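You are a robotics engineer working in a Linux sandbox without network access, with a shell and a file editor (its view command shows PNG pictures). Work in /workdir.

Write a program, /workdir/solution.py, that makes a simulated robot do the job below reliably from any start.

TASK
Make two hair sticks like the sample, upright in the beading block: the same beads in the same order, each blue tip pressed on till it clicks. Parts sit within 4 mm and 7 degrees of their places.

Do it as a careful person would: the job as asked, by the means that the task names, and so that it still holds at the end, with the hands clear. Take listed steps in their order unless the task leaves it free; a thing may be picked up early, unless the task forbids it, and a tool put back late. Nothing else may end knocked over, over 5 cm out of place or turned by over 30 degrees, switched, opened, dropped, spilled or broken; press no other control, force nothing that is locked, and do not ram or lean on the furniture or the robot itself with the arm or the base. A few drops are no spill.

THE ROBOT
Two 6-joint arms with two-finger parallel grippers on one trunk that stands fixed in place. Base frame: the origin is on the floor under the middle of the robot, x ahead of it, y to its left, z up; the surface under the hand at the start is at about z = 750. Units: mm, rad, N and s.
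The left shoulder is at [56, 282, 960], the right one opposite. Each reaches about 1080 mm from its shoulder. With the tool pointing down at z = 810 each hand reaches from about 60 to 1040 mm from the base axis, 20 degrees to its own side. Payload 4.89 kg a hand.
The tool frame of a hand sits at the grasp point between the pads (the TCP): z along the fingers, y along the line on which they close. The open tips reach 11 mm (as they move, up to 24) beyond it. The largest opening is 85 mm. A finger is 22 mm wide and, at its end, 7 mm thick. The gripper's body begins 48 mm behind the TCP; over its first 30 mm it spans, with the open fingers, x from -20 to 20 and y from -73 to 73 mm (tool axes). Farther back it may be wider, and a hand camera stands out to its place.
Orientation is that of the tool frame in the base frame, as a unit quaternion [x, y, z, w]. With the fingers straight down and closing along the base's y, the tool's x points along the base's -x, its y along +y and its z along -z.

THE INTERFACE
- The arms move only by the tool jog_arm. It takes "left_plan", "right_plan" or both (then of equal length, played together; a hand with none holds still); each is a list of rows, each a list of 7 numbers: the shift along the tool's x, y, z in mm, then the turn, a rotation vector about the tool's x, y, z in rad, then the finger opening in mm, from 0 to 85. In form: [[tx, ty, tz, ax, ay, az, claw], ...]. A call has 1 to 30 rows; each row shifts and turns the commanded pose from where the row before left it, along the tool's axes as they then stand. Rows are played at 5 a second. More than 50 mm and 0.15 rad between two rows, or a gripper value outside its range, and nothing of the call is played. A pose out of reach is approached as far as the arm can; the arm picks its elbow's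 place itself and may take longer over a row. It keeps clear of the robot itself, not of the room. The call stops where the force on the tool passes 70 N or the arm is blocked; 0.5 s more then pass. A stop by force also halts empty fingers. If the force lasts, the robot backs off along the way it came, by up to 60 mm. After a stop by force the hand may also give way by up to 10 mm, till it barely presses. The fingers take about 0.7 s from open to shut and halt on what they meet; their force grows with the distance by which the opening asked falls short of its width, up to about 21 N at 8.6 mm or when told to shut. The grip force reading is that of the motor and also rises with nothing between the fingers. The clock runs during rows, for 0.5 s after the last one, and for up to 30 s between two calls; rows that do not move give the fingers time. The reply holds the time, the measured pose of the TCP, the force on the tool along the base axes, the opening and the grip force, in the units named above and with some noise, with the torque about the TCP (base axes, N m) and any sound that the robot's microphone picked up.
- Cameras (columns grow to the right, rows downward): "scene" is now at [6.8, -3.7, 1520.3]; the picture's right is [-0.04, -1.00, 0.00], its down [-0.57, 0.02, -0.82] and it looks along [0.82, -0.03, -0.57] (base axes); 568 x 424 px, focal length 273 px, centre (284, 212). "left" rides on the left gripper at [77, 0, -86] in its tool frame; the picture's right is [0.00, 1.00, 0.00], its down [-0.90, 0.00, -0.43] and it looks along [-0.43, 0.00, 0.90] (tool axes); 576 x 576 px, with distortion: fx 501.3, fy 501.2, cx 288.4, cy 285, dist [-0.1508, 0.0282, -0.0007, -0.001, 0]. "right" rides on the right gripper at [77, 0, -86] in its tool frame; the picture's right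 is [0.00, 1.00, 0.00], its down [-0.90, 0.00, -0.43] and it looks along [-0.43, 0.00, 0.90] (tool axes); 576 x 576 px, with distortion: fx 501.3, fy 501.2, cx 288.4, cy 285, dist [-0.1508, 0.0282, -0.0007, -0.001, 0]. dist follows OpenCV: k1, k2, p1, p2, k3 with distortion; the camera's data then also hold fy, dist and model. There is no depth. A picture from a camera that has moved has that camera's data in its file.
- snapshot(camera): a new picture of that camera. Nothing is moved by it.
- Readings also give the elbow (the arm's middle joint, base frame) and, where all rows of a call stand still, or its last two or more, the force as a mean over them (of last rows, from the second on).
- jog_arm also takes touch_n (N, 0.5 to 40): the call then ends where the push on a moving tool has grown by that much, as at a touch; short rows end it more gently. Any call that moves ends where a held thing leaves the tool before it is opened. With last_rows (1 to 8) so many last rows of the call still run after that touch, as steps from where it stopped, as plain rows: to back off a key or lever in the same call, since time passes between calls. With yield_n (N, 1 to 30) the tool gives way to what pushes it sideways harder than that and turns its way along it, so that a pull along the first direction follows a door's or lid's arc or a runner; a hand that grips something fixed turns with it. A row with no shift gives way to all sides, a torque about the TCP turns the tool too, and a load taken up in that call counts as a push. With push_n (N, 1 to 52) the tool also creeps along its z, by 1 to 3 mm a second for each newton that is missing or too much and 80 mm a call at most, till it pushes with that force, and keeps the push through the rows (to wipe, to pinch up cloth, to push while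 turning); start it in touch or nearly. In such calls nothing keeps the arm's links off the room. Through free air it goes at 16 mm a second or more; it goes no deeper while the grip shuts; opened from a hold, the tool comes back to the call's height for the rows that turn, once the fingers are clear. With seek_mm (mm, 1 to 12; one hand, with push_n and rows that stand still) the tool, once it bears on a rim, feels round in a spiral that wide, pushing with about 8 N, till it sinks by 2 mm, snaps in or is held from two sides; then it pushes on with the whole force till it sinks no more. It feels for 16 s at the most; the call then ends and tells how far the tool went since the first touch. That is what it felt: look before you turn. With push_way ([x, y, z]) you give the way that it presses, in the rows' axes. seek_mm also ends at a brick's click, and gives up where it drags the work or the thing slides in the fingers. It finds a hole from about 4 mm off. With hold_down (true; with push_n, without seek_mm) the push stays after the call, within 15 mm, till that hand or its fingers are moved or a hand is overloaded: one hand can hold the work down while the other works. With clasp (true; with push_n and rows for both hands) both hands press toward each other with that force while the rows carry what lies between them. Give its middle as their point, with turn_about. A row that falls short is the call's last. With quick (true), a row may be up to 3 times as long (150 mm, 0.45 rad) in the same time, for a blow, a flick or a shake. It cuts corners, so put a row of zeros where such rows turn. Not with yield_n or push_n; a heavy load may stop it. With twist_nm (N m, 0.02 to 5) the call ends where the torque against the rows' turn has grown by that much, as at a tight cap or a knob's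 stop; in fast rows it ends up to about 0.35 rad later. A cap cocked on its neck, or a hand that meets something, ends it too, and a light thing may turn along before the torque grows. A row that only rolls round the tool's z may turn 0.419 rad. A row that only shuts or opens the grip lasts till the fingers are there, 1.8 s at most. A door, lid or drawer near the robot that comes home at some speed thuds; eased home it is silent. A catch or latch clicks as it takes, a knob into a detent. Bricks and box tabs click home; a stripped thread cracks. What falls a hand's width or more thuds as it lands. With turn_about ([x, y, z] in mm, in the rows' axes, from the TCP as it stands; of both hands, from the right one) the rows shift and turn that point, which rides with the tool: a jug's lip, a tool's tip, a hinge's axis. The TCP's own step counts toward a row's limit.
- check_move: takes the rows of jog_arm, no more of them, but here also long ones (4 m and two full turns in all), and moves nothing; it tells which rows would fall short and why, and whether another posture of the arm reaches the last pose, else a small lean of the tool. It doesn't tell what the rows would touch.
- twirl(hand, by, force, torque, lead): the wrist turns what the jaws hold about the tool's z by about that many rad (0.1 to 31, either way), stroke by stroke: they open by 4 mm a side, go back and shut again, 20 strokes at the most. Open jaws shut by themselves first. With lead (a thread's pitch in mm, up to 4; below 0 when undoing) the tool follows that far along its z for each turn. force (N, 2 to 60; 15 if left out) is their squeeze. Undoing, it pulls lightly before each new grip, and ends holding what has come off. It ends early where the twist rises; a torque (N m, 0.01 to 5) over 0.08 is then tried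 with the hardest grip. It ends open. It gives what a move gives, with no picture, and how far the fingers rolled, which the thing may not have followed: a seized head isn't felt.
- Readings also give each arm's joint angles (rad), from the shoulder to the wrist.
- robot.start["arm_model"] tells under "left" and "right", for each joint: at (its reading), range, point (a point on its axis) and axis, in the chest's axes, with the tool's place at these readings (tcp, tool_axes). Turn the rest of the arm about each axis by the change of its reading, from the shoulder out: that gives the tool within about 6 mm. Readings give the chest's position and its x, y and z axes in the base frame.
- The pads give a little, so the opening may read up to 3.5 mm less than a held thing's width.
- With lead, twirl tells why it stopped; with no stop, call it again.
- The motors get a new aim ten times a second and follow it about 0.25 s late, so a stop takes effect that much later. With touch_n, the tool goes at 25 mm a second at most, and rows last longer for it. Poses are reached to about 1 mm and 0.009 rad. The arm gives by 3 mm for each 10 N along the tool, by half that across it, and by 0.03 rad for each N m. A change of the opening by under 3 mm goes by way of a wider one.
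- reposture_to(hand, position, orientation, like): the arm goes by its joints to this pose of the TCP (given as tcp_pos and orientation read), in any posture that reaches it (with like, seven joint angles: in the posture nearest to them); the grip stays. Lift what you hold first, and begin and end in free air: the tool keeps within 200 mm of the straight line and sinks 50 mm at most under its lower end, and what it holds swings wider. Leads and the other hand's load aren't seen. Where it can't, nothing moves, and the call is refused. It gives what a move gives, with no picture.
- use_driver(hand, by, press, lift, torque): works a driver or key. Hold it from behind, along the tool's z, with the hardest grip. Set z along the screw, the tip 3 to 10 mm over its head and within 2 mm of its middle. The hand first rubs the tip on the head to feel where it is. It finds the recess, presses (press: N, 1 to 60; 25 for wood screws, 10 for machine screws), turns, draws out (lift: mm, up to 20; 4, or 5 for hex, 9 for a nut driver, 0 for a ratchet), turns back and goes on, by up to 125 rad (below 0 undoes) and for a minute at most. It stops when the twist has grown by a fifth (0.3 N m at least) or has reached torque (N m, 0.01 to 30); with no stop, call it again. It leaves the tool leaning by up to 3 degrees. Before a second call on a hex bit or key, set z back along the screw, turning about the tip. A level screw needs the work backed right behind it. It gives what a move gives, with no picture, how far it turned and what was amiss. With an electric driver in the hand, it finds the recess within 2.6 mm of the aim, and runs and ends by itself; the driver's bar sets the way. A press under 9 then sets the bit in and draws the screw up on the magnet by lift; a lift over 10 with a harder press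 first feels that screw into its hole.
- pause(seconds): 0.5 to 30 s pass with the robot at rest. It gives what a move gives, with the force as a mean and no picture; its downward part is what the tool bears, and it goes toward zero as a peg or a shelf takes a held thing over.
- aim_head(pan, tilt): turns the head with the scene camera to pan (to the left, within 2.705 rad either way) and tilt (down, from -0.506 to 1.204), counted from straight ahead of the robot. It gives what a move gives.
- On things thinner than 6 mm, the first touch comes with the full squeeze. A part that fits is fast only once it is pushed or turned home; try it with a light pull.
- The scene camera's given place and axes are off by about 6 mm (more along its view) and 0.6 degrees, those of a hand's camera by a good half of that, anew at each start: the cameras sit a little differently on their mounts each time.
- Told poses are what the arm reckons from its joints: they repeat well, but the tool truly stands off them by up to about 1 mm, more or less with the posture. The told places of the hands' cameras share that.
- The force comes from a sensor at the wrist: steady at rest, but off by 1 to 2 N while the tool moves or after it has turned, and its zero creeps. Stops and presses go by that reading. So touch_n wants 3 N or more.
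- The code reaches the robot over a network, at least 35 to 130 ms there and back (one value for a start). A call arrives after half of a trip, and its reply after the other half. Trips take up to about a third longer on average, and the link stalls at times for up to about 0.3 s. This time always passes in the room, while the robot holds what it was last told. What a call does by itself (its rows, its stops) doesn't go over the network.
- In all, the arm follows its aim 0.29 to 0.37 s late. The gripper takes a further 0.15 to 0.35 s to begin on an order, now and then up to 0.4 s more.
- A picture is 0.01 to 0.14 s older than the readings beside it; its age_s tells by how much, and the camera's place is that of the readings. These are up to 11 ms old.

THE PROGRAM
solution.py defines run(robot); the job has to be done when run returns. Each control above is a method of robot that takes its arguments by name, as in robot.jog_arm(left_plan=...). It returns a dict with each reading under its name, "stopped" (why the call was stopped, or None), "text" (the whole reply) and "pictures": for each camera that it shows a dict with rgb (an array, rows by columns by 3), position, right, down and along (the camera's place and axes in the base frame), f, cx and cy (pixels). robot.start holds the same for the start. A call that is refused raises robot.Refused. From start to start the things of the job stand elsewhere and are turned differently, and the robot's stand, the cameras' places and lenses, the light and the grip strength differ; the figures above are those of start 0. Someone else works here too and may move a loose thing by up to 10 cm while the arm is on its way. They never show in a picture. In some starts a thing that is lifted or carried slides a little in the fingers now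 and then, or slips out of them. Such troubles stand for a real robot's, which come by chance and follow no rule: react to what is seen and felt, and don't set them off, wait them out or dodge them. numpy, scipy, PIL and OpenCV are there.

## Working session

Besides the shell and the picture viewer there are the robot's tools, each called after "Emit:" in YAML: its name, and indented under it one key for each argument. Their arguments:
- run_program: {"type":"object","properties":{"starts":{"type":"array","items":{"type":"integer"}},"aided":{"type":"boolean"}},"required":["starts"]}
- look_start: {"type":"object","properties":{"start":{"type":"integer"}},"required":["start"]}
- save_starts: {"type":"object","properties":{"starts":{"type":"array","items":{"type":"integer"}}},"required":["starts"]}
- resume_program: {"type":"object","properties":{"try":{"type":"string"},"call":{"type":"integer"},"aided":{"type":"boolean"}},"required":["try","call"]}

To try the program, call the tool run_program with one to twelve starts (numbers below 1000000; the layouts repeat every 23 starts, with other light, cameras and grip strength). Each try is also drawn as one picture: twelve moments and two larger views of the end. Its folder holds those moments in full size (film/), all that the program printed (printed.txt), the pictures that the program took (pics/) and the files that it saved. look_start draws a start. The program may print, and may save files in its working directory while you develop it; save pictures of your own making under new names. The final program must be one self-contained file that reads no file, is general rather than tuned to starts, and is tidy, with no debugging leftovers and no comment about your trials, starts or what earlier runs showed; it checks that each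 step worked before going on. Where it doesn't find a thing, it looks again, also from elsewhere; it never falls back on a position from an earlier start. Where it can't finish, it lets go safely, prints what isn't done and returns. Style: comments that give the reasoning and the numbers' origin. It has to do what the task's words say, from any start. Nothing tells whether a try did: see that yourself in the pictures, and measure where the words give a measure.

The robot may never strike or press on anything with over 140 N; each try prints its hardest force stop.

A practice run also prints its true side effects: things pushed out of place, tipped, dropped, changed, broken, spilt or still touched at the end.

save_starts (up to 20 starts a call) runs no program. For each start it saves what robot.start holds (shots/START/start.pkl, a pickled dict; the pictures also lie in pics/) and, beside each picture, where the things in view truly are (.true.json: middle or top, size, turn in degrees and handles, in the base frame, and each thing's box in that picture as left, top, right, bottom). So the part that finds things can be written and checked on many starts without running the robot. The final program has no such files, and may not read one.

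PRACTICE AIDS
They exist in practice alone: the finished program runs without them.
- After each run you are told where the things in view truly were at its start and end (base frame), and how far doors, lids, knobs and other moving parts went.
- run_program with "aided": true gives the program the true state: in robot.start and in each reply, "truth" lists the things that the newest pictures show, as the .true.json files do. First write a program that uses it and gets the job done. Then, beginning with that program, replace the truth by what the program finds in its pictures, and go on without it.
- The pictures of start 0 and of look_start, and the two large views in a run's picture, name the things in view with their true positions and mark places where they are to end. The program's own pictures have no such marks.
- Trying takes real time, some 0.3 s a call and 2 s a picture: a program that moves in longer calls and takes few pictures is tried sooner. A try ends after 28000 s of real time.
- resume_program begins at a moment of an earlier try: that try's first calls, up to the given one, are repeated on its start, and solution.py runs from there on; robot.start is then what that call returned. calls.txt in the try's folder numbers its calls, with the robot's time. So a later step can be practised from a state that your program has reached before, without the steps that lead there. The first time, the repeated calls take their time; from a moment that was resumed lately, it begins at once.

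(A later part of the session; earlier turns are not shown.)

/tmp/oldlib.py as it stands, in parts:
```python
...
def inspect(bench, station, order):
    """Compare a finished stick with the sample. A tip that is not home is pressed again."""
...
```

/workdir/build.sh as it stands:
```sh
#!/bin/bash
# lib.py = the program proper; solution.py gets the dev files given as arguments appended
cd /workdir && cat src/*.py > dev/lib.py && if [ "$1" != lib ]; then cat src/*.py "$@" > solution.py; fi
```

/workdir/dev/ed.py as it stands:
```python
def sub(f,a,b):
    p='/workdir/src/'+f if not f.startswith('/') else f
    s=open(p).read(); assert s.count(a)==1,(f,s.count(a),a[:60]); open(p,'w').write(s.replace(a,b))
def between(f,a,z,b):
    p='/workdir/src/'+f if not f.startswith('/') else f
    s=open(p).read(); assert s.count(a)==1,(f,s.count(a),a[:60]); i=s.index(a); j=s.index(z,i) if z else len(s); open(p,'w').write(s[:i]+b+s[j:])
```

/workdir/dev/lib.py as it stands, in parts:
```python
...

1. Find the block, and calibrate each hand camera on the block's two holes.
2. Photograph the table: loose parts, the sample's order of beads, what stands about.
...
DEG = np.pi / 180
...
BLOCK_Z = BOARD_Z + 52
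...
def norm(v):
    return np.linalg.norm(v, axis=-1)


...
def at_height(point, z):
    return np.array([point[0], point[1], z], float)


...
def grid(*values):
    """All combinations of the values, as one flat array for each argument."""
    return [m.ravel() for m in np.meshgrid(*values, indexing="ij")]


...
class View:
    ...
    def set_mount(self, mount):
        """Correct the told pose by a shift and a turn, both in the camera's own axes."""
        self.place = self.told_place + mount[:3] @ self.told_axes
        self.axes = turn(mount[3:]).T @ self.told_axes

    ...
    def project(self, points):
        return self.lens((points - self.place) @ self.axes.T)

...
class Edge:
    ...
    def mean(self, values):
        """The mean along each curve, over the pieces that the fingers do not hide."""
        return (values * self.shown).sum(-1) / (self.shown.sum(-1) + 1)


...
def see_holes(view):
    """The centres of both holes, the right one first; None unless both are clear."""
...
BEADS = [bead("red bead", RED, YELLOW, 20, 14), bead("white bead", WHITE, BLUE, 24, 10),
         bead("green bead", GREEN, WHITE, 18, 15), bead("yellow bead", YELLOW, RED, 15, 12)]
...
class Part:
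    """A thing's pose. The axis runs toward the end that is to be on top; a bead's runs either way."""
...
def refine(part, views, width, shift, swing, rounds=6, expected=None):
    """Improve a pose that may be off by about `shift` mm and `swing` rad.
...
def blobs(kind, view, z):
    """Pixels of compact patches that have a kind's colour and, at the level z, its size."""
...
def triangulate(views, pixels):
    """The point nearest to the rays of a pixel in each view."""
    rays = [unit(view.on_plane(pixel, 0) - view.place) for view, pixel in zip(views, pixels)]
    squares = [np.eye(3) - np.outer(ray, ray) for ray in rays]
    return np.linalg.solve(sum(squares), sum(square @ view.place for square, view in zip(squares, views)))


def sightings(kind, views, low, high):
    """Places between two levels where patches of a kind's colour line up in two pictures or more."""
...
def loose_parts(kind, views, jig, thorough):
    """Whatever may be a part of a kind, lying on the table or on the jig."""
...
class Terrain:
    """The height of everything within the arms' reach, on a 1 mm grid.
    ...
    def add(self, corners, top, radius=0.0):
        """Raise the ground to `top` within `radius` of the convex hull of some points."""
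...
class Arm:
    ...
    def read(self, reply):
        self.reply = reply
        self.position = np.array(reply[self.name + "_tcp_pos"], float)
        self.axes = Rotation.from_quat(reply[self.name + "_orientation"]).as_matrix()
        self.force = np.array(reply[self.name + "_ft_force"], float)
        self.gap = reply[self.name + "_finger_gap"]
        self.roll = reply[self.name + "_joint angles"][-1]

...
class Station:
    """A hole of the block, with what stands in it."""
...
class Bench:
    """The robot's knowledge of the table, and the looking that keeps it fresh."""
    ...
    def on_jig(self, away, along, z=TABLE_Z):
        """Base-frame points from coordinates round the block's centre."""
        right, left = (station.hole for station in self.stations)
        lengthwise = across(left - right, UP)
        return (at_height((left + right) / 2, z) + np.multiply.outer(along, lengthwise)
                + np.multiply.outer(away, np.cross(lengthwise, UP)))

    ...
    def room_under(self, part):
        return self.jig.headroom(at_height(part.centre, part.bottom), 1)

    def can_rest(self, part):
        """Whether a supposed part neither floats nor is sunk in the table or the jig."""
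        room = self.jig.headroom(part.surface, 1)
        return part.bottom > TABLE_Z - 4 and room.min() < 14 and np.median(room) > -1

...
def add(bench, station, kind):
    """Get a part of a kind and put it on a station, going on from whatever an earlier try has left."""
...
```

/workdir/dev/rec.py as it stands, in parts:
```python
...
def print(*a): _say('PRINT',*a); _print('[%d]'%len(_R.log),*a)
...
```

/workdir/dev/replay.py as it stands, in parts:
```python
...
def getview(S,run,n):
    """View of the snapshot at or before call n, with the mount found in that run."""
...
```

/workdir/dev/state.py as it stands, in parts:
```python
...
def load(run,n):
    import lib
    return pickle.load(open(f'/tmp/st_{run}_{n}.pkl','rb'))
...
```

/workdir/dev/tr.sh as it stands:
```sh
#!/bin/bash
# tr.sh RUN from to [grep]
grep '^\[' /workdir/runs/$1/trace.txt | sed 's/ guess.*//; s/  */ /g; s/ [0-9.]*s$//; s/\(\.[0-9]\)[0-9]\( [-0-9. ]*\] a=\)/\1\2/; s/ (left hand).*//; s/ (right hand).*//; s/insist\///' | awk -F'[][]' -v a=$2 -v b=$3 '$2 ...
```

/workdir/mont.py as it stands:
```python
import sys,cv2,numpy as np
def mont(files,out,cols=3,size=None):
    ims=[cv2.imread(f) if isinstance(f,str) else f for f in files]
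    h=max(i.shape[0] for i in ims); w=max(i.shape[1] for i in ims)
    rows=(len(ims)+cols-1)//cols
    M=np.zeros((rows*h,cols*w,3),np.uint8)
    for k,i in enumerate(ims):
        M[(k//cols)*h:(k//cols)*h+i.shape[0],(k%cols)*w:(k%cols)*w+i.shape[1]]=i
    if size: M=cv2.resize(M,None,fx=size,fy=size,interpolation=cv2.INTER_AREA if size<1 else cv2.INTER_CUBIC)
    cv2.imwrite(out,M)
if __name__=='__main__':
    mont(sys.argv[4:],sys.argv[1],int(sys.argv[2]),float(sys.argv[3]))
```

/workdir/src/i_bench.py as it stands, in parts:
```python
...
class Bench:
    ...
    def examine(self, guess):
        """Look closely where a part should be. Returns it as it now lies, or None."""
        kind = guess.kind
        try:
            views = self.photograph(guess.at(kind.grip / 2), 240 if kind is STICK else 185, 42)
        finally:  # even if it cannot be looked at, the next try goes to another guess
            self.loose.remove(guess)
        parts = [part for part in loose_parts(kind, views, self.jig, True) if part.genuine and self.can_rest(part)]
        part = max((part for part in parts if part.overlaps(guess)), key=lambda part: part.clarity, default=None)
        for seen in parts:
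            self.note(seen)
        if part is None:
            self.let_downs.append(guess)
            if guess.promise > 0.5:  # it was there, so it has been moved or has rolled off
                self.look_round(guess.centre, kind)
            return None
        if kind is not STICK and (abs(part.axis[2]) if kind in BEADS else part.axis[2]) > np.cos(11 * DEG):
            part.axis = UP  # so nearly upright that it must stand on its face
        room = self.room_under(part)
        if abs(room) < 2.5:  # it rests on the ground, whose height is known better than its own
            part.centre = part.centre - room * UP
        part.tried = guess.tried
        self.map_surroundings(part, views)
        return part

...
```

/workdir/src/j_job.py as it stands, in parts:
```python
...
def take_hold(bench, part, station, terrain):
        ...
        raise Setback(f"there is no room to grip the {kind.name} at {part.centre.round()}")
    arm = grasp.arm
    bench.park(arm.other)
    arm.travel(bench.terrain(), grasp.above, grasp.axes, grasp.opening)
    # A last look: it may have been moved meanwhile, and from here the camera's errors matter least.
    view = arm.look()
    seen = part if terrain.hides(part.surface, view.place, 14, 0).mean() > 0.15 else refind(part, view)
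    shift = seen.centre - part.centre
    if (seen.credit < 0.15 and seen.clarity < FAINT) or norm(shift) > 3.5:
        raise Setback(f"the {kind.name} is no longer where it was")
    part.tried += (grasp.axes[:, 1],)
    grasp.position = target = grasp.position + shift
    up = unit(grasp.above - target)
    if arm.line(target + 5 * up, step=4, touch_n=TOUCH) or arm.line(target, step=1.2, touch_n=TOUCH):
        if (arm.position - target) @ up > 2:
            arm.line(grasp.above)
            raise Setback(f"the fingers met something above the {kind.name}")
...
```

```bash
cd /workdir; W=200 dev/tr.sh 021_start185 85 570 'examine|PRINT|refind|plan_grasp' | grep -vE 'stick'; cat src/c_view.py
```

```text
[85] PRINT The sample, from the collar up: red bead, white bead, green bead, yellow bead
[85] plan_grasp None
[91] examine white bead c=[894.1 58.84 760.33] a=[0. 0. 1.] cl=2.96 cr=0.80
[91] plan_grasp None
[91] PRINT Trying again: there is no room to grip the white bead at [894. 59. 760.].
[91] plan_grasp None
[98] examine yellow bead c=[881.5 124.81 764. ] a=[0. 0. 1.] cl=2.92 cr=0.90
[98] plan_grasp left p=[885.45 124.73 784.49] z=[ 0.1 -0. -0.99] y=[-0.02 -1. 0. ] open=27.0 final=False held=[-6. -0. 19.97] [ 0.1 0. -0.99]
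[101] refind yellow bead c=[884.4 133.9 764. ] a=[0. 0. 1.] cl=-0.38 cr=0.00
[101] PRINT Trying again: the yellow bead is no longer where it was.
[101] plan_grasp None
[108] examine white bead c=[894.1 58.71 763. ] a=[0. 0. 1.] cl=2.91 cr=0.74
[108] plan_grasp left p=[893.33 58.73 785.68] z=[ 0.37 -0.01 -0.93] y=[-0.02 -1. 0. ] open=36.0 final=True held=[-7.7 -0. 21.35] [ 0.37 0. -0.93]
[111] refind white bead c=[894.8 58.51 763. ] a=[0. 0. 1.] cl=3.13 cr=0.56
[122] plan_grasp None
[135] examine None
[135] plan_grasp left p=[898.65 151.27 785.06] z=[-0.11 -0. -0.99] y=[ 0.37 -0.93 -0.04] open=27.0 final=False held=[ 0. -0. 20.97] [-0.09 0. -1. ]
[141] examine yellow bead c=[896.3 150.82 764. ] a=[0. 0. 1.] cl=3.06 cr=0.90
[141] plan_grasp left p=[895.05 150.5 786.07] z=[ 0.36 0.09 -0.93] y=[ 0.24 -0.97 0. ] open=27.0 final=True held=[-7. -0. 20.97] [ 0.37 0. -0.93]
[144] refind yellow bead c=[896.9 150.94 764. ] a=[0. 0. 1.] cl=3.25 cr=0.93
[162] plan_grasp left p=[736.13 70.97 791.11] z=[ 0.19 0.67 -0.72] y=[ 0.97 -0. 0.26] open=21.6 final=True held=[ 7.93 0. 34.3 ] [-0.75 0. -0.67]
[195] plan_grasp left p=[694.24 65.84 785.26] z=[ 0. 0.72 -0.69] y=[ 1. -0. -0.] open=25.6 final=True held=[13.89 0. 34.38] [-0.69 0. -0.72]
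[228] examine red bead c=[744.5 394.71 756.45] a=[ 0.4 -0.07 0.92] cl=2.54 cr=0.79
[228] plan_grasp left p=[745.53 394.53 777.15] z=[ 0.24 -0.04 -0.97] y=[-0.17 -0.99 0. ] open=32.0 final=True held=[-6. 0. 19.84] [ 0.61 -0. -0.79]
[231] refind red bead c=[744.4 394.55 756.45] a=[ 0.4 -0.07 0.92] cl=2.75 cr=0.72
[261] examine white bead c=[749.8 239.87 760.46] a=[0. 0. 1.] cl=3.06 cr=0.73
[261] plan_grasp None
[261] PRINT Trying again: there is no room to grip the white bead at [750. 240. 760.].
[267] examine white bead c=[826.6 310.08 763. ] a=[0. 0. 1.] cl=3.08 cr=0.89
[267] plan_grasp left p=[824.96 316.95 784.57] z=[ 0.15 -0.6 -0.79] y=[-0.97 -0.24 0. ] open=36.0 final=True held=[-7.7 -0. 21.35] [ 0.62 0. -0.79]
[270] refind white bead c=[826.7 309.21 763. ] a=[0. 0. 1.] cl=3.52 cr=0.79
[300] examine green bead c=[ 851.9 -105.81 765.5 ] a=[0. 0. 1.] cl=1.87 cr=0.76
[300] plan_grasp right p=[ 848.96 -112.71 784.88] z=[ 0.25 0.56 -0.79] y=[ 0.92 -0.4 0. ] open=30.0 final=True held=[-6. -0. 19.91] [ 0.62 0. -0.79]
[303] refind green bead c=[ 852.2 -106.38 765.5 ] a=[0. 0. 1.] cl=2.14 cr=0.81
[333] examine yellow bead c=[765.3 299.53 764. ] a=[0. 0. 1.] cl=2.99 cr=0.93
[333] plan_grasp left p=[768.28 306.31 784.84] z=[-0.25 -0.56 -0.79] y=[-0.92 0.4 0. ] open=27.0 final=True held=[-7. 0. 20.97] [ 0.62 0. -0.79]
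[336] refind yellow bead c=[765. 298.9 764. ] a=[0. 0. 1.] cl=3.52 cr=0.97
[366] examine blue tip c=[627.7 90.63 756.67] a=[ 0.74 0.67 -0.11] cl=1.96 cr=0.91
[366] plan_grasp left p=[633.53 95.83 776.54] z=[-0.53 -0.48 -0.69] y=[ 0.67 -0.74 0. ] open=25.91794871794872 final=True held=[ 8.92 -0. 19.38] [ 0.77 -0. -0.64]
[369] refind blue tip c=[628.2 90.77 756.67] a=[ 0.74 0.67 -0.11] cl=2.10 cr=0.74
[420] examine red bead c=[651.1 -38.1 756.68] a=[-0.9 -0.1 0.42] cl=2.78 cr=0.74
[420] plan_grasp left p=[642.43 -39.03 776.85] z=[ 0.67 0.07 -0.74] y=[-0.11 0.99 0. ] open=32.0 final=True held=[ 7. -0. 20.84] [ 0.4 -0. -0.92]
[423] refind red bead c=[655.5 -37.97 756.68] a=[-0.9 -0.1 0.42] cl=2.25 cr=0.67
[423] PRINT Trying again: the red bead is no longer where it was.
[430] examine red bead c=[651.3 -37.9 756.95] a=[-0.91 -0.09 0.41] cl=2.68 cr=0.86
[430] plan_grasp left p=[642.65 -38.77 777.12] z=[ 0.67 0.07 -0.74] y=[-0.1 0.99 0. ] open=32.0 final=True held=[ 7. -0. 20.84] [ 0.4 0. -0.91]
[433] refind red bead c=[655.5 -37.52 756.95] a=[-0.91 -0.09 0.41] cl=2.28 cr=0.68
[433] PRINT Trying again: the red bead is no longer where it was.
[440] examine red bead c=[650.8 -38.89 756.17] a=[-0.9 -0.1 0.42] cl=2.88 cr=0.68
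[440] plan_grasp left p=[642.19 -39.87 776.34] z=[ 0.66 0.08 -0.74] y=[-0.11 0.99 0. ] open=32.0 final=True held=[ 7. 0. 20.84] [ 0.4 0. -0.92]
[443] refind red bead c=[656.7 -37.6 756.17] a=[-0.9 -0.1 0.42] cl=1.98 cr=0.70
[443] PRINT Trying again: the red bead is no longer where it was.
[450] examine red bead c=[651.7 -37.82 756.63] a=[-0.91 -0.09 0.4 ] cl=2.51 cr=0.78
[450] plan_grasp left p=[643.01 -38.69 776.8 ] z=[ 0.67 0.07 -0.74] y=[-0.1 0.99 0. ] open=32.0 final=True held=[ 7. -0. 20.84] [ 0.41 -0. -0.91]
[453] refind red bead c=[656.0 -37.56 756.63] a=[-0.91 -0.09 0.4 ] cl=2.13 cr=0.67
[453] PRINT Trying again: the red bead is no longer where it was.
[460] examine red bead c=[651.3 -38.32 757.25] a=[-0.91 -0.09 0.41] cl=2.85 cr=0.81
[460] plan_grasp left p=[644.1 -39.06 777.98] z=[ 0.61 0.06 -0.79] y=[-0.1 0.99 0. ] open=32.0 final=True held=[ 7. -0. 20.84] [ 0.46 -0. -0.89]
[463] refind red bead c=[654.3 -37.82 757.25] a=[-0.91 -0.09 0.41] cl=2.23 cr=0.73
[492] examine white bead c=[749.7 240.05 760.09] a=[0. 0. 1.] cl=2.97 cr=0.74
[492] plan_grasp None
[492] PRINT Trying again: there is no room to grip the white bead at [750. 240. 760.].
[500] examine None
[507] examine white bead c=[749.9 240.62 760.46] a=[0. 0. 1.] cl=3.04 cr=0.81
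[507] plan_grasp None
[507] PRINT Trying again: there is no room to grip the white bead at [750. 241. 760.].
[513] examine white bead c=[749.9 239.6 763. ] a=[0. 0. 1.] cl=2.92 cr=0.48
[513] plan_grasp left p=[747.31 246.21 784.57] z=[ 0.22 -0.57 -0.79] y=[-0.93 -0.37 0. ] open=36.0 final=True held=[-7.7 0. 21.35] [ 0.62 0. -0.79]
[516] refind white bead c=[750.1 239.48 763. ] a=[0. 0. 1.] cl=3.15 cr=0.57
[546] examine green bead c=[702.3 295.56 762.58] a=[0. 0. 1.] cl=1.83 cr=0.86
[546] plan_grasp left p=[703.21 296.02 785.5 ] z=[-0.33 -0.18 -0.93] y=[-0.48 0.88 0. ] open=30.0 final=True held=[-7.7 -0. 21.61] [ 0.37 0. -0.93]
[549] refind green bead c=[702.7 295.62 762.58] a=[0. 0. 1.] cl=2.05 cr=0.89
[564] PRINT Trying again: the green bead has slid too far in the fingers.
# ---------------------------------------------------------------------------
# Pictures
# ---------------------------------------------------------------------------
RED, GREEN, BLUE, YELLOW, WHITE, BRASS, BROWN = np.array(
    [(190, 32, 45), (35, 150, 62), (38, 42, 160), (205, 195, 40), (220, 220, 220),
     (150, 122, 45), (130, 88, 62)], np.float32)


def likeness(colour, rgb):
    """From 0 to 1: how much pixels look like a colour, in light or in shade."""
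    grey = rgb.mean(-1, keepdims=True)
    tint, wanted = (rgb - grey) / (grey + 6), colour / colour.mean() - 1
    if norm(wanted) < 0.1:  # white differs from grey by its brightness alone
        return np.clip(1.6 - 5 * norm(tint), 0, 1) * grey[..., 0] / 255
    amount = tint @ wanted / norm(wanted)
    astray = np.sqrt(np.maximum(dot(tint, tint) - amount ** 2, 0))
    return np.clip(1.3 * (amount - 1.5 * astray) / norm(wanted), 0, 1)


def sample(image, pixels):
    """The image's values at pixel positions of any shape; 0 outside of it."""
    flat = pixels.reshape(-1, 2).astype(np.float32)
    padded = np.pad(flat, ((0, -len(flat) % 1024), (0, 0)))  # remap wants a map of modest width
    values = cv2.remap(image, padded.reshape(-1, 1024, 2), None, cv2.INTER_LINEAR)
    return values.reshape(len(padded), -1)[:len(flat)].reshape(pixels.shape[:-1] + image.shape[2:])


def blur(image, sigma):
    return cv2.GaussianBlur(image.astype(np.float32), (0, 0), sigma)


class View:
    """One picture of a hand camera, with its geometry."""

    def __init__(self, picture, arm):
        self.rgb = (picture["rgb"] * arm.balance).astype(np.float32)
        self.gap = arm.gap
        self.focal = np.array([picture["f"], picture.get("fy", picture["f"])])
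        self.middle = np.array([picture["cx"], picture["cy"]])
        self.distortion = np.array(picture.get("dist", np.zeros(5)), float)
        self.told_axes = turn(rotvec(np.array([picture[k] for k in ("right", "down", "along")], float)))
        # The place is reckoned from the tool's reading, so that what is seen is where the tool finds it.
        self.tool_position, self.tool_axes = arm.position, self.told_axes.T @ CAMERA_AXES
        self.told_place = self.tool_position + self.tool_axes @ CAMERA_PLACE
        self.set_mount(arm.mount)
        self.blurred = {}
        self.of_held_part = False

    def set_mount(self, mount):
        """Correct the told pose by a shift and a turn, both in the camera's own axes."""
        self.place = self.told_place + mount[:3] @ self.told_axes
        self.axes = turn(mount[3:]).T @ self.told_axes

    def from_tool(self):
        """The same picture with its geometry in the tool frame, where a held thing stands still."""
        view = copy.copy(self)
        view.unhidden, view.of_held_part = self.unhidden, True
        view.place, view.axes = (self.place - self.tool_position) @ self.tool_axes, self.axes @ self.tool_axes
        return view

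    def lens(self, local):
        """Pixels of points given in the camera's axes (OpenCV's distortion model)."""
        depth = np.maximum(local[..., 2], 1.0)
        x, y = np.clip(local[..., 0] / depth, -2, 2), np.clip(local[..., 1] / depth, -2, 2)
        k1, k2, p1, p2, k3 = self.distortion
        r2 = np.minimum(x * x + y * y, 1.2)  # past the picture's corners the polynomial folds back
        radial = 1 + r2 * (k1 + r2 * (k2 + r2 * k3))
        bent = [x * radial + 2 * p1 * x * y + p2 * (r2 + 2 * x * x),
                y * radial + 2 * p2 * x * y + p1 * (r2 + 2 * y * y)]
        return np.stack(bent, -1) * self.focal + self.middle

    def project(self, points):
        return self.lens((points - self.place) @ self.axes.T)

    def on_plane(self, pixels, z):
        """Where the pixels' rays meet the level z."""
        pixels = np.asarray(pixels, float)
        bent = ((pixels - self.middle) / self.focal).reshape(-1, 1, 2)
        flat = cv2.undistortPoints(bent, np.eye(3), self.distortion)[:, 0]
        rays = np.c_[flat, np.ones(len(flat))] @ self.axes
        reach = (z - self.place[2]) / np.minimum(rays[:, 2], -1e-3)
        return (self.place + rays * reach[:, None]).reshape(pixels.shape[:-1] + (3,))

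    def scale(self, point):
        """Pixels per mm at a point."""
        return self.focal[0] / norm(point - self.place)

    @cached_property
    def unhidden(self):
        """1 where the picture shows the room, 0 on the hand's own fingers."""
        mask = np.ones(self.rgb.shape[:2], np.uint8)
        tips, rest = hand_boxes(self.gap)
        for box in tips + rest[:6]:
            corners = (np.stack(grid(*box), -1) - CAMERA_PLACE) @ CAMERA_AXES.T
            pixels = self.project(self.told_place + corners @ self.told_axes)
            cv2.fillConvexPoly(mask, cv2.convexHull(pixels.astype(np.int32)), 0)
        return cv2.erode(mask, np.ones((11, 11), np.uint8), borderValue=0)

    def shows(self, points):
        return sample(self.unhidden, self.project(points)) > 0

    def colours(self, points, sigma=0.6):
        """The colours at points, from the picture blurred by about `sigma` pixels."""
        return sample(self.soft(sigma), self.project(points))

    def soft(self, sigma, colour=None):
        """The picture, or its likeness to a colour, blurred by about `sigma` pixels."""
        level = max(round(2 * np.log2(sigma)), -1)
        key = level, None if colour is None else tuple(colour)
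        if key not in self.blurred:
            sharp = self.rgb if colour is None else likeness(colour, self.soft(0.7))
            self.blurred[key] = blur(sharp, 2 ** (level / 2))
        return self.blurred[key]


class Edge:
    """What a picture shows on both sides of some curves, `width` pixels off, piece by piece."""

    def __init__(self, view, curves, width):
        pixels = view.project(curves)
        middle = (pixels[..., 1:, :] + pixels[..., :-1, :]) / 2
        aside = unit(np.diff(pixels, axis=-2))[..., ::-1] * (width, -width)
        self.view, self.sigma = view, 0.6 * width
        self.left, self.right = middle + aside, middle - aside
        self.shown = sample(view.unhidden, middle)

    def step(self, colour=None):
        """Left less right: in colour, or in likeness to a colour."""
        image = self.view.soft(self.sigma, colour)
        return sample(image, self.left) - sample(image, self.right)

    @property
    def strength(self):
        """Grows slowly with the contrast, so that faint and strong edges both have a say."""
        return np.log1p((norm(self.step()) / 12) ** 2) / 2  # the grain is a few grey levels

    def mean(self, values):
        """The mean along each curve, over the pieces that the fingers do not hide."""
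        return (values * self.shown).sum(-1) / (self.shown.sum(-1) + 1)


def circle(centres, axes, radius, pieces=24):
    """Closed circles round unit axes, as curves."""
    first = across(np.array([0.8, 0.59, 0.11]), axes)  # any direction will do that is not the axis
    angle = np.linspace(0, 2 * np.pi, pieces + 1)[:, None]
    return centres[..., None, :] + radius * (np.cos(angle) * first[..., None, :]
                                             + np.sin(angle) * np.cross(axes, first)[..., None, :])


def climb(score, start, spread, rounds=8, tries=160):
    """Maximise a score of stacked vectors by drawing round the best ones so far."""
    dice = np.random.default_rng(0)
    middle, scatter = np.asarray(start, float), np.diag(np.square(spread, dtype=float))
    for _ in range(rounds):
        trials = dice.multivariate_normal(middle, scatter, tries)
        steps = trials[np.argsort(-score(trials))[:tries // 10]] - middle
        middle = middle + steps.mean(0)
        scatter = 0.2 * scatter + 0.8 * steps.T @ steps / len(steps)
    return middle, float(score(middle[None])[0])
```

```bash
cd /workdir; cat src/d_block.py; head -4 runs/021_start204/trace.txt; head -4 runs/021_start185/trace.txt; cat > /tmp/w1.py <<'E'
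import sys; sys.path.insert(0,'/workdir/dev'); sys.path.insert(0,'/workdir')
import lib as S, numpy as np, pickle, glob, re, cv2
from replay import *
def bench(run):
    tr=open(run+'/trace.txt').read()
    ms=re.findall(r'solve_mount \(\[[^\]]*\]; \[\[([^\]]*)\]\s*\[([^\]]*)\]',tr)
    holes=np.mean([[np.array(a.split(),float),np.array(b.split(),float)] for a,b in ms],0)
    b=S.Bench.__new__(S.Bench); b.stations=[S.Station(S.at_height(h,S.BLOCK_Z)) for h in holes]; b.jig=S.Terrain(S.TABLE_Z)
    for away,along,top in S.JIG: b.jig.add(b.on_jig(*S.grid(away,along)),top)
    return b
def views(run,n):
    log=pickle.load(open(run+'/log.pkl','rb'))[0]
    return [getview(S,run,i) for i in [i+1 for i,e in enumerate(log[:n]) if e[0]=='snapshot'][-3:]]
if __name__=='__main__':
    run='/workdir/runs/021_start204'; b=bench(run); log=pickle.load(open(run+'/log.pkl','rb'))[0]
    sn=[i+1 for i,e in enumerate(log[:162]) if e[0]=='snapshot' and 'examine/photograph' in e[1]]; print(sn)
    for n in (sn[2],sn[-1]):
        v=views(run,n); print(S.sightings(S.BEADS[1],v,744,832),[S.blobs(S.BEADS[1],x,744) for x in v])
        for p in S.loose_parts(S.BEADS[1],v,b.jig,True): print(p.centre,p.axis,p.clarity,p.credit,p.genuine,b.can_rest(p))
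E
cp /tmp/w1.py dev/w1.py; python3 /tmp/w1.py
```

```text
# ---------------------------------------------------------------------------
# The block, and the cameras' calibration on it
# ---------------------------------------------------------------------------
LIGHT_WOOD = np.array([1.08, 1.0, 0.79])  # the block's red : green : blue


def is_light_wood(rgb):
    """Generous, since a camera's colour cast is worth some 10 % in each channel."""
    green = rgb[..., 1:2]
    return (abs(rgb - green * LIGHT_WOOD) < 0.19 * green * LIGHT_WOOD).all(-1) & (rgb[..., 1] > 70)


def spot_holes(view):
    """Roughly where a picture shows two dark spots in light wood, a hole's pitch apart; or None."""
    x, y = np.meshgrid(np.arange(350.0, 1150), np.arange(-550.0, 550), indexing="ij")
    points = np.stack([x, y, np.full_like(x, BLOCK_Z)], -1)
    top = view.colours(points)
    grey, wood = top.mean(-1), (is_light_wood(top) & view.shows(points)).astype(np.float32)
    radius = np.hypot(*np.mgrid[-18:19, -18:19])
    ring = ((radius > 10) & (radius <= 18)).astype(np.float32)
    ring /= ring.sum()
    darkness = 1 - blur(grey, 2) / (cv2.filter2D(grey, -1, ring) + 1)
    peaks = (darkness == cv2.dilate(darkness, np.ones((15, 15)))) & (cv2.filter2D(wood, -1, ring) > 0.8)
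    pairs = []
    for a, b in itertools.combinations(np.argwhere(peaks & (darkness > 0.25)), 2):
        between = np.linspace(a, b, 12)[2:-2].astype(int)
        if abs(norm(a - b) - HOLE_PITCH) < 7 and wood[tuple(between.T)].all():
            pairs.append((darkness[tuple(a)] + darkness[tuple(b)], points[tuple(a)], points[tuple(b)]))
    return np.array(max(pairs, key=lambda pair: pair[0])[1:]) if pairs else None


def fit_hole(view, near):
    """The centre of a hole's mouth, from both rims of its countersink, and how clear they are."""
    centre = np.array(near, float)
    for width, spread in ((1.2, 2.0), (0.4, 0.5)):
        def score(centres):
            rims = np.stack([circle(centres - depth * UP, UP, radius, 40) for radius, depth in HOLE_RIMS])
            edge = Edge(view, rims, max(width * view.scale(centre), 1))
            return edge.mean(edge.strength).mean(0)
        centre, clarity = climb(score, centre, [spread, spread, 0], 5)
    return centre, clarity


def see_holes(view):
    """The centres of both holes, the right one first; None unless both are clear."""
    spots = spot_holes(view)
    if spots is None:
        return None
    holes, clarities = zip(*[fit_hole(view, spot) for spot in sorted(spots, key=lambda spot: spot[1])])
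    return np.array(holes) if min(clarities) > 0.75 else None  # an open hole gets 1 to 2


def solve_mount(seen):
    """Solve for a camera's seat on the hand and the holes' true places together.

    `seen` holds (view, the two holes as that view has them). A wrong seat makes
    the holes seem to wander as the hand turns.
    """
    pixels = [view.project(holes) for view, holes in seen]

    def holes_of(guess):
        return np.c_[guess[6:10].reshape(2, 2), [guess[10]] * 2]

    def misfit(guess):
        # Each term is divided by its expected error; the seat's are the robot's specification.
        terms = [guess[:3] / 3.0, guess[3:6] / (0.35 * DEG), [(guess[10] - BLOCK_Z) / 0.7],
                 [(norm(guess[6:8] - guess[8:10]) - HOLE_PITCH) / 0.05]]
        for (view, holes), found in zip(seen, pixels):
            view.set_mount(guess[:6])
            terms.append((view.project(holes_of(guess)) - found).ravel() / view.scale(holes[0]) / 0.2)
        return np.concatenate(terms)

    first = np.mean([holes for _, holes in seen], 0)[:, :2].ravel()
    solved = least_squares(misfit, np.r_[np.zeros(6), first, BLOCK_Z], loss="soft_l1", x_scale="jac")
    return solved.x[:6], holes_of(solved.x), 0.2 * solved.fun[8:].std()


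[16] solve_mount ([ 0.17  0.66 -0.13 -0.   -0.   -0.  ]; [[875.63 -40.44 810.67]
 [875.    39.56 810.67]]; 0.15)  0.1s
[30] solve_mount ([-2.82  3.87 -4.49  0.    0.    0.  ]; [[875.18 -40.08 810.74]
 [875.33  39.92 810.74]]; 0.18)  0.1s
[16] solve_mount ([-0.22 -2.68 -3.58 -0.    0.   -0.  ]; [[824.85  58.79 807.88]
 [825.1  138.79 807.88]]; 0.17)  0.1s
[30] solve_mount ([-0.02  2.09  3.76  0.01  0.    0.  ]; [[825.14  59.36 809.98]
 [825.39 139.36 809.98]]; 0.19)  0.1s
[96, 98, 100, 109, 111, 113, 131, 133, 135, 152, 154, 156]
[array([875.42, 112.54, 766.33]), array([948.66, 214.85, 765.19])] [[array([189.06, 227.05]), array([543.47, 218.57])], [array([137.02,  68.92]), array([390.69, 223.21]), array([229.39, 119.05]), array([104.9 , 541.92])], [array([555.47, 164.56]), array([ 26.1 , 383.03]), array([ 45.68, 214.33]), array([288.7 , 394.89]), array([266.5,  66.4]), array([545.3 , 354.27]), array([426.26,  32.54])]]
[874.95 111.66 763.67] [0.03 0.03 1.  ] 2.240603953431413 0.4010106325149536 False True
[955.24 216.9  759.58] [0.72 0.01 0.69] 0.7561877511332193 0.29074710607528687 False True
[array([875.33, 112.9 , 766.55]), array([948.33, 214.7 , 765.46])] [[array([542.37, 148.34]), array([190.98, 225.65]), array([550.3 , 217.23])], [array([137.99,  68.69]), array([389.1 , 222.41]), array([228.23, 118.42])], [array([555.61, 163.51]), array([ 47.43, 213.15]), array([287.23, 392.12]), array([260.58,  62.27]), array([541.7 , 350.29])]]
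[874.9  111.76 763.66] [0.04 0.04 1.  ] 2.1200462355994545 0.4254416823387146 False True
[955.04 217.25 759.44] [0.73 0.01 0.68] 0.794423671296893 0.29070931673049927 False True
```

```bash
cd /workdir; python3 dev/show.py 021_start204 pics 0.85 96 98 100; for r in runs/018_* runs/020_* runs/021_*; do echo -n "$r "; grep -A1 solve_mount $r/trace.txt | tr -d '\n' | sed 's/  */ /g; s/solve_mount//g; s/\[\[[^]]*\] //g'; echo; done | cut -c1-230; grep -h 'examine white' runs/0{18,20,21}_*/trace.txt | sed 's/ guess.*//; s/.*cl=//; s/cr=//' | awk '{c=$2>0.6?0.6:$2; printf "%.2f(%.1f,%.2f)\n", ($1-1.8)*c,$1,$2}' | sort -n | head -20 | tr '\n' ' '
```

```text
runs/018_start115 [15]  ([-1.13 -0.56 -1.75 0. -0. -0. ]; [825.62 87.39 809.65]]; 0.22) 0.1s[29]  ([-1.92 1.2 3.42 0. 0. -0. ]; [825.56 89.51 810.34]]; 0.20) 0.1s
runs/018_start116 [16]  ([-2.62 -0.36 0.25 -0. -0. 0. ]; [825.26 139.79 809.54]]; 0.09) 0.0s[30]  ([ 1.12 -5.65 -8.32 -0. 0.01 0. ]; [825.35 140.01 810.33]]; 0.06) 0.1s
runs/018_start117 [24]  ([-0.64 -0.52 5.66 -0.01 -0. 0. ]; [825.66 190.32 810.33]]; 0.17) 0.1s[38]  ([ 0.12 -1.35 -2.61 0. 0.01 -0. ]; [825.63 190. 810. ]]; 0.12) 0.1s
runs/018_start118 [33]  ([ 0.53 4.23 -8.31 0. 0. -0. ]; [875.65 -10.6 810.27]]; 0.13) 0.2s[47]  ([-0.93 0.71 -5.97 0. 0. 0. ]; [875.63 -10.44 810.68]]; 0.15) 0.1s
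runs/018_start119 [16]  ([-5.13 2.63 -1.45 0. 0. -0. ]; [876.37 189.36 810.07]]; 0.14) 0.0s[30]  ([ 1.19 0.36 -4.04 -0. 0. 0. ]; [875.89 189.4 809.14]]; 0.13) 0.1s
runs/018_start120 [33]  ([ 0.19 2.06 -1.5 -0.01 0. -0. ]; [875.4 -9.9 810.63]]; 0.15) 0.1s[47]  ([-2.48 1.13 -3.28 0. 0. 0. ]; [875.52 -10.51 810.22]]; 0.17) 0.0s
runs/018_start121 [33]  ([ 2.17 -6.3 1.03 0. 0. 0. ]; [874.32 -11.53 808.6 ]]; 0.12) 0.1s[47]  ([-1.21 1.45 -0.02 -0. 0. -0. ]; [874.53 -10.16 810.24]]; 0.13) 0.1s
runs/018_start122 [16]  ([-4.05 -0.06 3.28 0. 0. -0. ]; [924.77 189.57 809.76]]; 0.12) 0.1s[31]  ([-1.28 -0.39 10.67 -0.01 0. -0. ]; [924.77 189.23 810.21]]; 0.14) 0.1s
runs/018_start123 [16]  ([-0.08 -3.89 -1.22 0. 0. -0. ]; [824.72 39.75 810.03]]; 0.11) 0.1s[30]  ([ 2.66 2. -0.67 -0. 0. 0. ]; [824.55 39.88 810.83]]; 0.13) 0.0s
runs/018_start124 [16]  ([ 2.51 -1.8 2.2 0. 0. -0. ]; [824.95 139.66 810.36]]; 0.15) 0.1s[30]  ([ 1.74 -1.93 3.03 0. 0. 0. ]; [824.75 139.75 810.42]]; 0.07) 0.1s
runs/018_start125 [16]  ([ 3.98 -0.07 0.81 -0. -0. 0. ]; [875.12 88.71 809.31]]; 0.07) 0.1s[31]  ([ 3.13 2.99 -3.39 0. -0. 0. ]; [874.84 89.52 809.96]]; 0.13) 0.1s
runs/018_start126 [16]  ([ 0.3 -1.18 9.26 -0.01 0. 0. ]; [876.54 89.47 810.46]]; 0.13) 0.1s[31]  ([ 0.82 -3.79 -1.81 0. 0.01 0. ]; [875.82 88.07 810.52]]; 0.17) 0.1s
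runs/020_start150 [16]  ([-0.98 -1.7 8.63 -0. 0.01 -0. ]; [825.25 189.23 810.16]]; 0.13) 0.1s[30]  ([ 3.57 1.59 0.66 -0.01 0. 0. ]; [825.52 189.67 810.34]]; 0.11) 0.1s
runs/020_start151 [33]  ([ 1.9 0.81 -3.88 0. 0. -0. ]; [875.41 -10.61 810.34]]; 0.07) 0.1s[47]  ([ 1.43 -1.22 -2.06 -0. -0. 0. ]; [875.56 -10.24 810.56]]; 0.10) 0.1s
runs/020_start152 [16]  ([ 3.33 0.67 2.01 -0.01 -0. -0. ]; [875.53 140.41 809.94]]; 0.09) 0.1s[31]  ([ 0. 0.19 -1.4 0. 0. 0. ]; [875.59 139.41 810.1 ]]; 0.16) 0.1s
runs/020_start153 [16]  ([-0.5 0.41 -1.32 0. -0. -0. ]; [825.16 39.79 809.35]]; 0.14) 0.1s[30]  ([ 0.72 3.08 3.08 0. 0. -0. ]; [824.94 40.68 810.25]]; 0.15) 0.1s
runs/020_start154 [16]  ([ 1.85 -2.17 -3.01 -0.01 0. -0. ]; [825.09 37.9 808.97]]; 0.16) 0.1s[30]  ([-2.25 0.17 3.36 -0.01 0.01 -0. ]; [825.42 39.17 811.38]]; 0.14) 0.1s
runs/020_start155 [33]  ([ 3.91 -0.11 4.29 -0. 0. 0. ]; [876.18 -10.32 809.42]]; 0.18) 0.1s[47]  ([-1.71 -1.71 0.69 0. 0. -0. ]; [874.38 -10.44 811.92]]; 0.11) 0.1s
runs/020_start156 [16]  ([ 0.85 -0.52 -1.48 0. 0. 0. ]; [824.74 139.21 809.93]]; 0.13) 0.0s[30]  ([ 1.65 -4.46 0.71 -0. 0. 0. ]; [825.36 139.45 809.96]]; 0.12) 0.1s
runs/020_start157 [16]  ([ 0.05 -1.75 3.74 -0. 0.01 0. ]; [825.59 88.74 810.01]]; 0.16) 0.1s[30]  ([ 2.34 0.43 1.88 -0. 0. 0. ]; [824.69 89.15 810.24]]; 0.21) 0.1s
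runs/020_start158 [16]  ([-1.5 -0.08 -0.76 -0. 0. 0. ]; [874.89 40.17 809.38]]; 0.08) 0.1s[30]  ([ 0.43 1.85 -4.12 0. 0. 0. ]; [876.04 39.66 810.36]]; 0.13) 0.1s
runs/020_start159 [16]  ([-2.95 3.32 -0.72 0.01 0.01 0. ]; [825.25 138.92 810.03]]; 0.12) 0.1s[30]  ([ 0.41 -1.62 -3.1 0. -0. -0. ]; [825.52 139.1 809.35]]; 0.28) 0.1s
runs/020_start160 [15]  ([-0.7 -3.93 -1.66 -0. -0. 0. ]; [824.94 89.59 809.83]]; 0.09) 0.1s[29]  ([-0.1 1.21 -0.22 0. 0. 0. ]; [825.14 90.45 810.16]]; 0.11) 0.0s
runs/020_start168 [16]  ([-0.39 0.85 0.18 -0. -0. 0. ]; [924.89 189.18 810.4 ]]; 0.17) 0.0s[30]  ([ 3.23 0.19 2.74 0. -0. 0. ]; [924.8 189.75 809.95]]; 0.12) 0.1s
runs/021_start185 [16]  ([-0.22 -2.68 -3.58 -0. 0. -0. ]; [825.1 138.79 807.88]]; 0.17) 0.1s[30]  ([-0.02 2.09 3.76 0.01 0. 0. ]; [825.39 139.36 809.98]]; 0.19) 0.1s
runs/021_start187 [33]  ([ 3.74 1.25 0.63 -0. 0.01 0. ]; [873.9 -10.8 809.42]]; 0.22) 0.1s[47]  ([ 2.46 2.35 5.64 -0. 0. -0. ]; [873.95 -9.75 810.66]]; 0.18) 0.1s
runs/021_start188 [16]  ([ 1.05 2.07 -2.16 -0. -0. -0. ]; [874.54 189.84 809.31]]; 0.11) 0.1s[30]  ([-6.75 -2.16 -1.97 0. 0. 0. ]; [874.92 190.51 810.11]]; 0.10) 0.1s
runs/021_start192 [16]  ([-0.39 -2.32 -1.87 -0. 0. -0. ]; [824.68 38.45 808.59]]; 0.15) 0.1s[30]  ([ 0.89 0.77 1.58 0. -0.01 -0. ]; [825.28 40.28 810.13]]; 0.13) 0.1s
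runs/021_start193 [16]  ([-2.46 0.86 4.04 0. 0. 0. ]; [824.62 139.91 810.39]]; 0.14) 0.1s[30]  ([-0.75 2.03 -0.11 -0. 0. -0. ]; [825.23 140.91 810.53]]; 0.09) 0.1s
runs/021_start195 [16]  ([ 4.97 0.8 -0.46 0. -0. -0. ]; [875.33 89.2 809.47]]; 0.17) 0.1s[31]  ([ 1.2 3.34 -8.52 -0. 0. 0. ]; [875.13 89.25 809.83]]; 0.16) 0.1s
runs/021_start197 [33]  ([-1.51 0.6 -1.13 -0. 0. 0. ]; [875.23 -10.47 809.87]]; 0.08) 0.1s[47]  ([ 2.02 1.62 -4.52 -0. 0. 0. ]; [875.9 -10.27 810.33]]; 0.14) 0.1s
runs/021_start198 [16]  ([ 0.01 3.44 5.22 -0. -0. 0. ]; [874.75 139.5 809.97]]; 0.09) 0.1s[31]  ([-0.33 1.17 3.09 -0. -0. -0. ]; [874.78 139.64 810.12]]; 0.10) 0.0s
runs/021_start202 [16]  ([-2.15 -3.28 2.09 -0. 0. 0. ]; [825.2 139.58 810.54]]; 0.13) 0.1s[30]  ([ 1.16 -2.61 -3.96 0.01 0. 0. ]; [824.59 140.82 809.84]]; 0.10) 0.1s
runs/021_start203 [16]  ([ 0.1 2.4 9.08 -0. 0.01 0. ]; [825.37 89.79 810.21]]; 0.13) 0.1s[30]  ([ 0.68 -0.25 -2.11 -0. 0. -0. ]; [824.64 89.02 809.75]]; 0.14) 0.1s
runs/021_start204 [16]  ([ 0.17 0.66 -0.13 -0. -0. -0. ]; [875. 39.56 810.67]]; 0.15) 0.1s[30]  ([-2.82 3.87 -4.49 0. 0. 0. ]; [875.33 39.92 810.74]]; 0.18) 0.1s
runs/021_start206 [15]  ([-0.36 1.88 -3.19 0. 0.01 0. ]; [824.61 89.19 810.45]]; 0.12) 0.1s[29]  ([ 1.66 -1.22 -2.78 -0. 0.01 -0. ]; [825.35 90.25 810.18]]; 0.09) 0.1s
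0.20(2.2,0.53) 0.40(2.5,0.54) 0.46(2.6,0.56) 0.49(2.6,0.65) 0.49(2.6,0.71) 0.53(2.7,0.67) 0.54(2.9,0.48) 0.55(2.7,0.67) 0.55(2.7,0.71) 0.57(2.8,0.77) 0.58(2.8,0.59) 0.60(2.8,0.78) 0.60(2.8,0.87) 0.61(2.8,0.68) 0.61(2.8,0.82) 0.62(2.8,0.81) 0.65(2.9,0.77) 0.67(2.9,0.67) 0.67(2.9,0.74) 0.67(2.9,0.81) 
```

View /tmp/m.png

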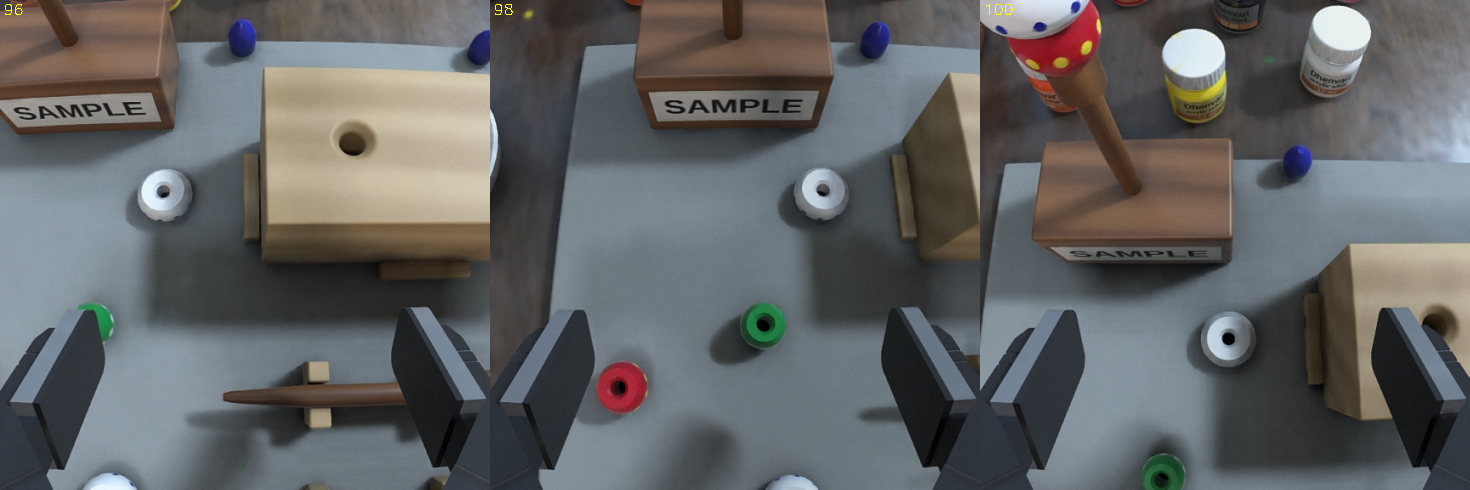

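```bash
cd /workdir; cat > /tmp/c1.py <<'E'
import sys; sys.path.insert(0,'/workdir/dev')
from w1 import *
import inspect
src=inspect.getsource(S.solve_mount)
def variant(zs,al):
    g=dict(S.__dict__); exec(src.replace('BLOCK_Z) / 0.7',f'BLOCK_Z) / {zs}').replace('guess[:3] / 3.0',f'guess[:3] / (2.5,2.5,{al})'),g); return g['solve_mount']
V=[S.solve_mount,variant(0.3,4.5),variant(0.1,4.5),variant(0.02,4.5)]
K={k.name:k for k in S.BEADS+[S.TIP]}
out=[]
runs=sorted(glob.glob('/workdir/runs/018_*')+glob.glob('/workdir/runs/02[01]_*'))[int(sys.argv[1])::2]
for run in runs:
    b=bench(run); log=pickle.load(open(run+'/log.pkl','rb'))[0]; tr=open(run+'/trace.txt').read(); M={}
    for h in ('left','right'):
        vs=[getview(S,run,i+1) for i,e in enumerate(log) if e[0]=='snapshot' and 'calibrate' in e[1] and e[2]['camera']==h]
        for v in vs: v.set_mount(np.zeros(6))
        seen=[(v,x) for v in vs if (x:=S.see_holes(v)) is not None]; M[h]=[]
        for f in V:
            for v in vs: v.set_mount(np.zeros(6))
            M[h].append(f(seen))
    for n,k,c,a in re.findall(r'\[(\d+)\] examine (\w+ bead) c=\[([^\]]*)\] a=\[([^\]]*)\]',tr):
        c=np.array(c.split(),float); a=np.array(a.split(),float); n=int(n)
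        if a[2]<1: continue
        vs=views(run,n); h=[e for e in log[:n] if e[0]=='snapshot'][-1][2]['camera']
        p=S.refine(S.refine(S.Part(K[k],c,a),vs,0.9,(.5,.5,1.5),0),vs,0.4,(.2,.2,.5),0); px=[v.project(p.centre) for v in vs]; row=[]
        for m in M[h]:
            for v in vs: v.set_mount(m[0])
            p.centre=S.triangulate(vs,px); row.append(b.room_under(p))
        out.append((run[-12:],h,M[h][0][1][0,2]-810,[m[2] for m in M[h]],row))
pickle.dump(out,open(f'/tmp/cal{sys.argv[1]}.pkl','wb'))
E
(timeout 570 python3 /tmp/c1.py 0 >/tmp/o0 2>&1 &); timeout 570 python3 /tmp/c1.py 1; sleep 10; cat /tmp/o0; python3 - <<'E'
import pickle,numpy as np
np.set_printoptions(precision=2,suppress=True)
D=pickle.load(open('/tmp/cal0.pkl','rb'))+pickle.load(open('/tmp/cal1.pkl','rb'))
R=np.array([d[4] for d in D]); z=np.array([d[2] for d in D]); ok=abs(R[:,0])<4.5; R=R[ok]; z=z[ok]
print(len(R),R.mean(0),R.std(0),np.percentile(R,[0,2,98,100],axis=0),np.corrcoef(z,R[:,0])[0,1],np.max([d[3] for d in D],0),sep='\n')
E
```

```text
297
[-0.02 -0.01 -0.04 -0.04]
[0.89 0.56 0.49 0.49]
[[-2.93 -1.49 -1.38 -1.39]
 [-2.44 -1.   -1.03 -1.04]
 [ 1.87  1.2   0.99  0.99]
 [ 2.77  1.96  1.23  1.24]]
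0.8320750978989275
[0.28 0.29 0.3  0.3 ]
```

```bash
cd /workdir/dev; cat > /tmp/e.py <<'E'
from ed import *
sub('../src/d_block.py','''guess[:3] / 3.0, guess[3:6] / (0.35 * DEG), [(guess[10] - BLOCK_Z) / 0.7],''','''guess[:3] / (2.5, 2.5, 4.5), guess[3:6] / (0.35 * DEG), [(guess[10] - BLOCK_Z) / 0.1],''')
sub('../src/i_bench.py','if abs(room) < 2.5:','if -4 < room < 2:')
sub('../src/j_job.py','norm(shift) > 3.5:','norm(shift) > 3.5 + bench.setbacks / 2:')
E
PYTHONPATH=. python3 /tmp/e.py; cd ..; ./build.sh lib; cat > /tmp/w2.py <<'E'
import sys; sys.path.insert(0,'/workdir/dev')
from w1 import *
import os
runs=sorted(glob.glob('/workdir/runs/01[5-9]_*')+glob.glob('/workdir/runs/02[01]_*'))[int(sys.argv[1])::2]
W=S.BEADS[1]; out=[]
for run in runs:
    if not os.path.exists(run+'/log.pkl'): continue
    try: b=bench(run)
    except Exception: continue
    log=pickle.load(open(run+'/log.pkl','rb'))[0]
    sn=[i+1 for i,e in enumerate(log) if e[0]=='snapshot' and 'examine/photograph' in e[1]]
    if len(sn)%3: print('odd',run); continue
    for k in range(0,len(sn),3):
        vs=[getview(S,run,n) for n in sn[k:k+3]]
        for p in S.loose_parts(W,vs,b.jig,True):
            if p.clarity>1.1 and p.credit>0.05 and b.can_rest(p):
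                out.append(dict(run=run,sn=sn[k:k+3],c=p.centre,a=p.axis,cl=p.clarity,cr=p.credit))
    pickle.dump(out,open(f'/tmp/wh{sys.argv[1]}.pkl','wb'))
print('done')
E
(nohup python3 /tmp/w2.py 0 >/tmp/o0 2>&1 &); (nohup python3 /tmp/w2.py 1 >/tmp/o1 2>&1 &) ; for i in $(seq 56); do sleep 10; grep -q done /tmp/o0 && grep -q done /tmp/o1 && break; done; cat /tmp/o0 /tmp/o1
```

```text
(no output)
```

```bash
cd /workdir; for i in $(seq 50); do grep -q done /tmp/o0 && grep -q done /tmp/o1 && break; sleep 10; done; cat /tmp/o0 /tmp/o1; python3 -c "
import pickle
D=pickle.load(open('/tmp/wh0.pkl','rb'))+pickle.load(open('/tmp/wh1.pkl','rb')); print(len(D),len({d['run'] for d in D}),D[-1]['run'])"
```

```text
done
done
389 72 /workdir/runs/021_start206
```

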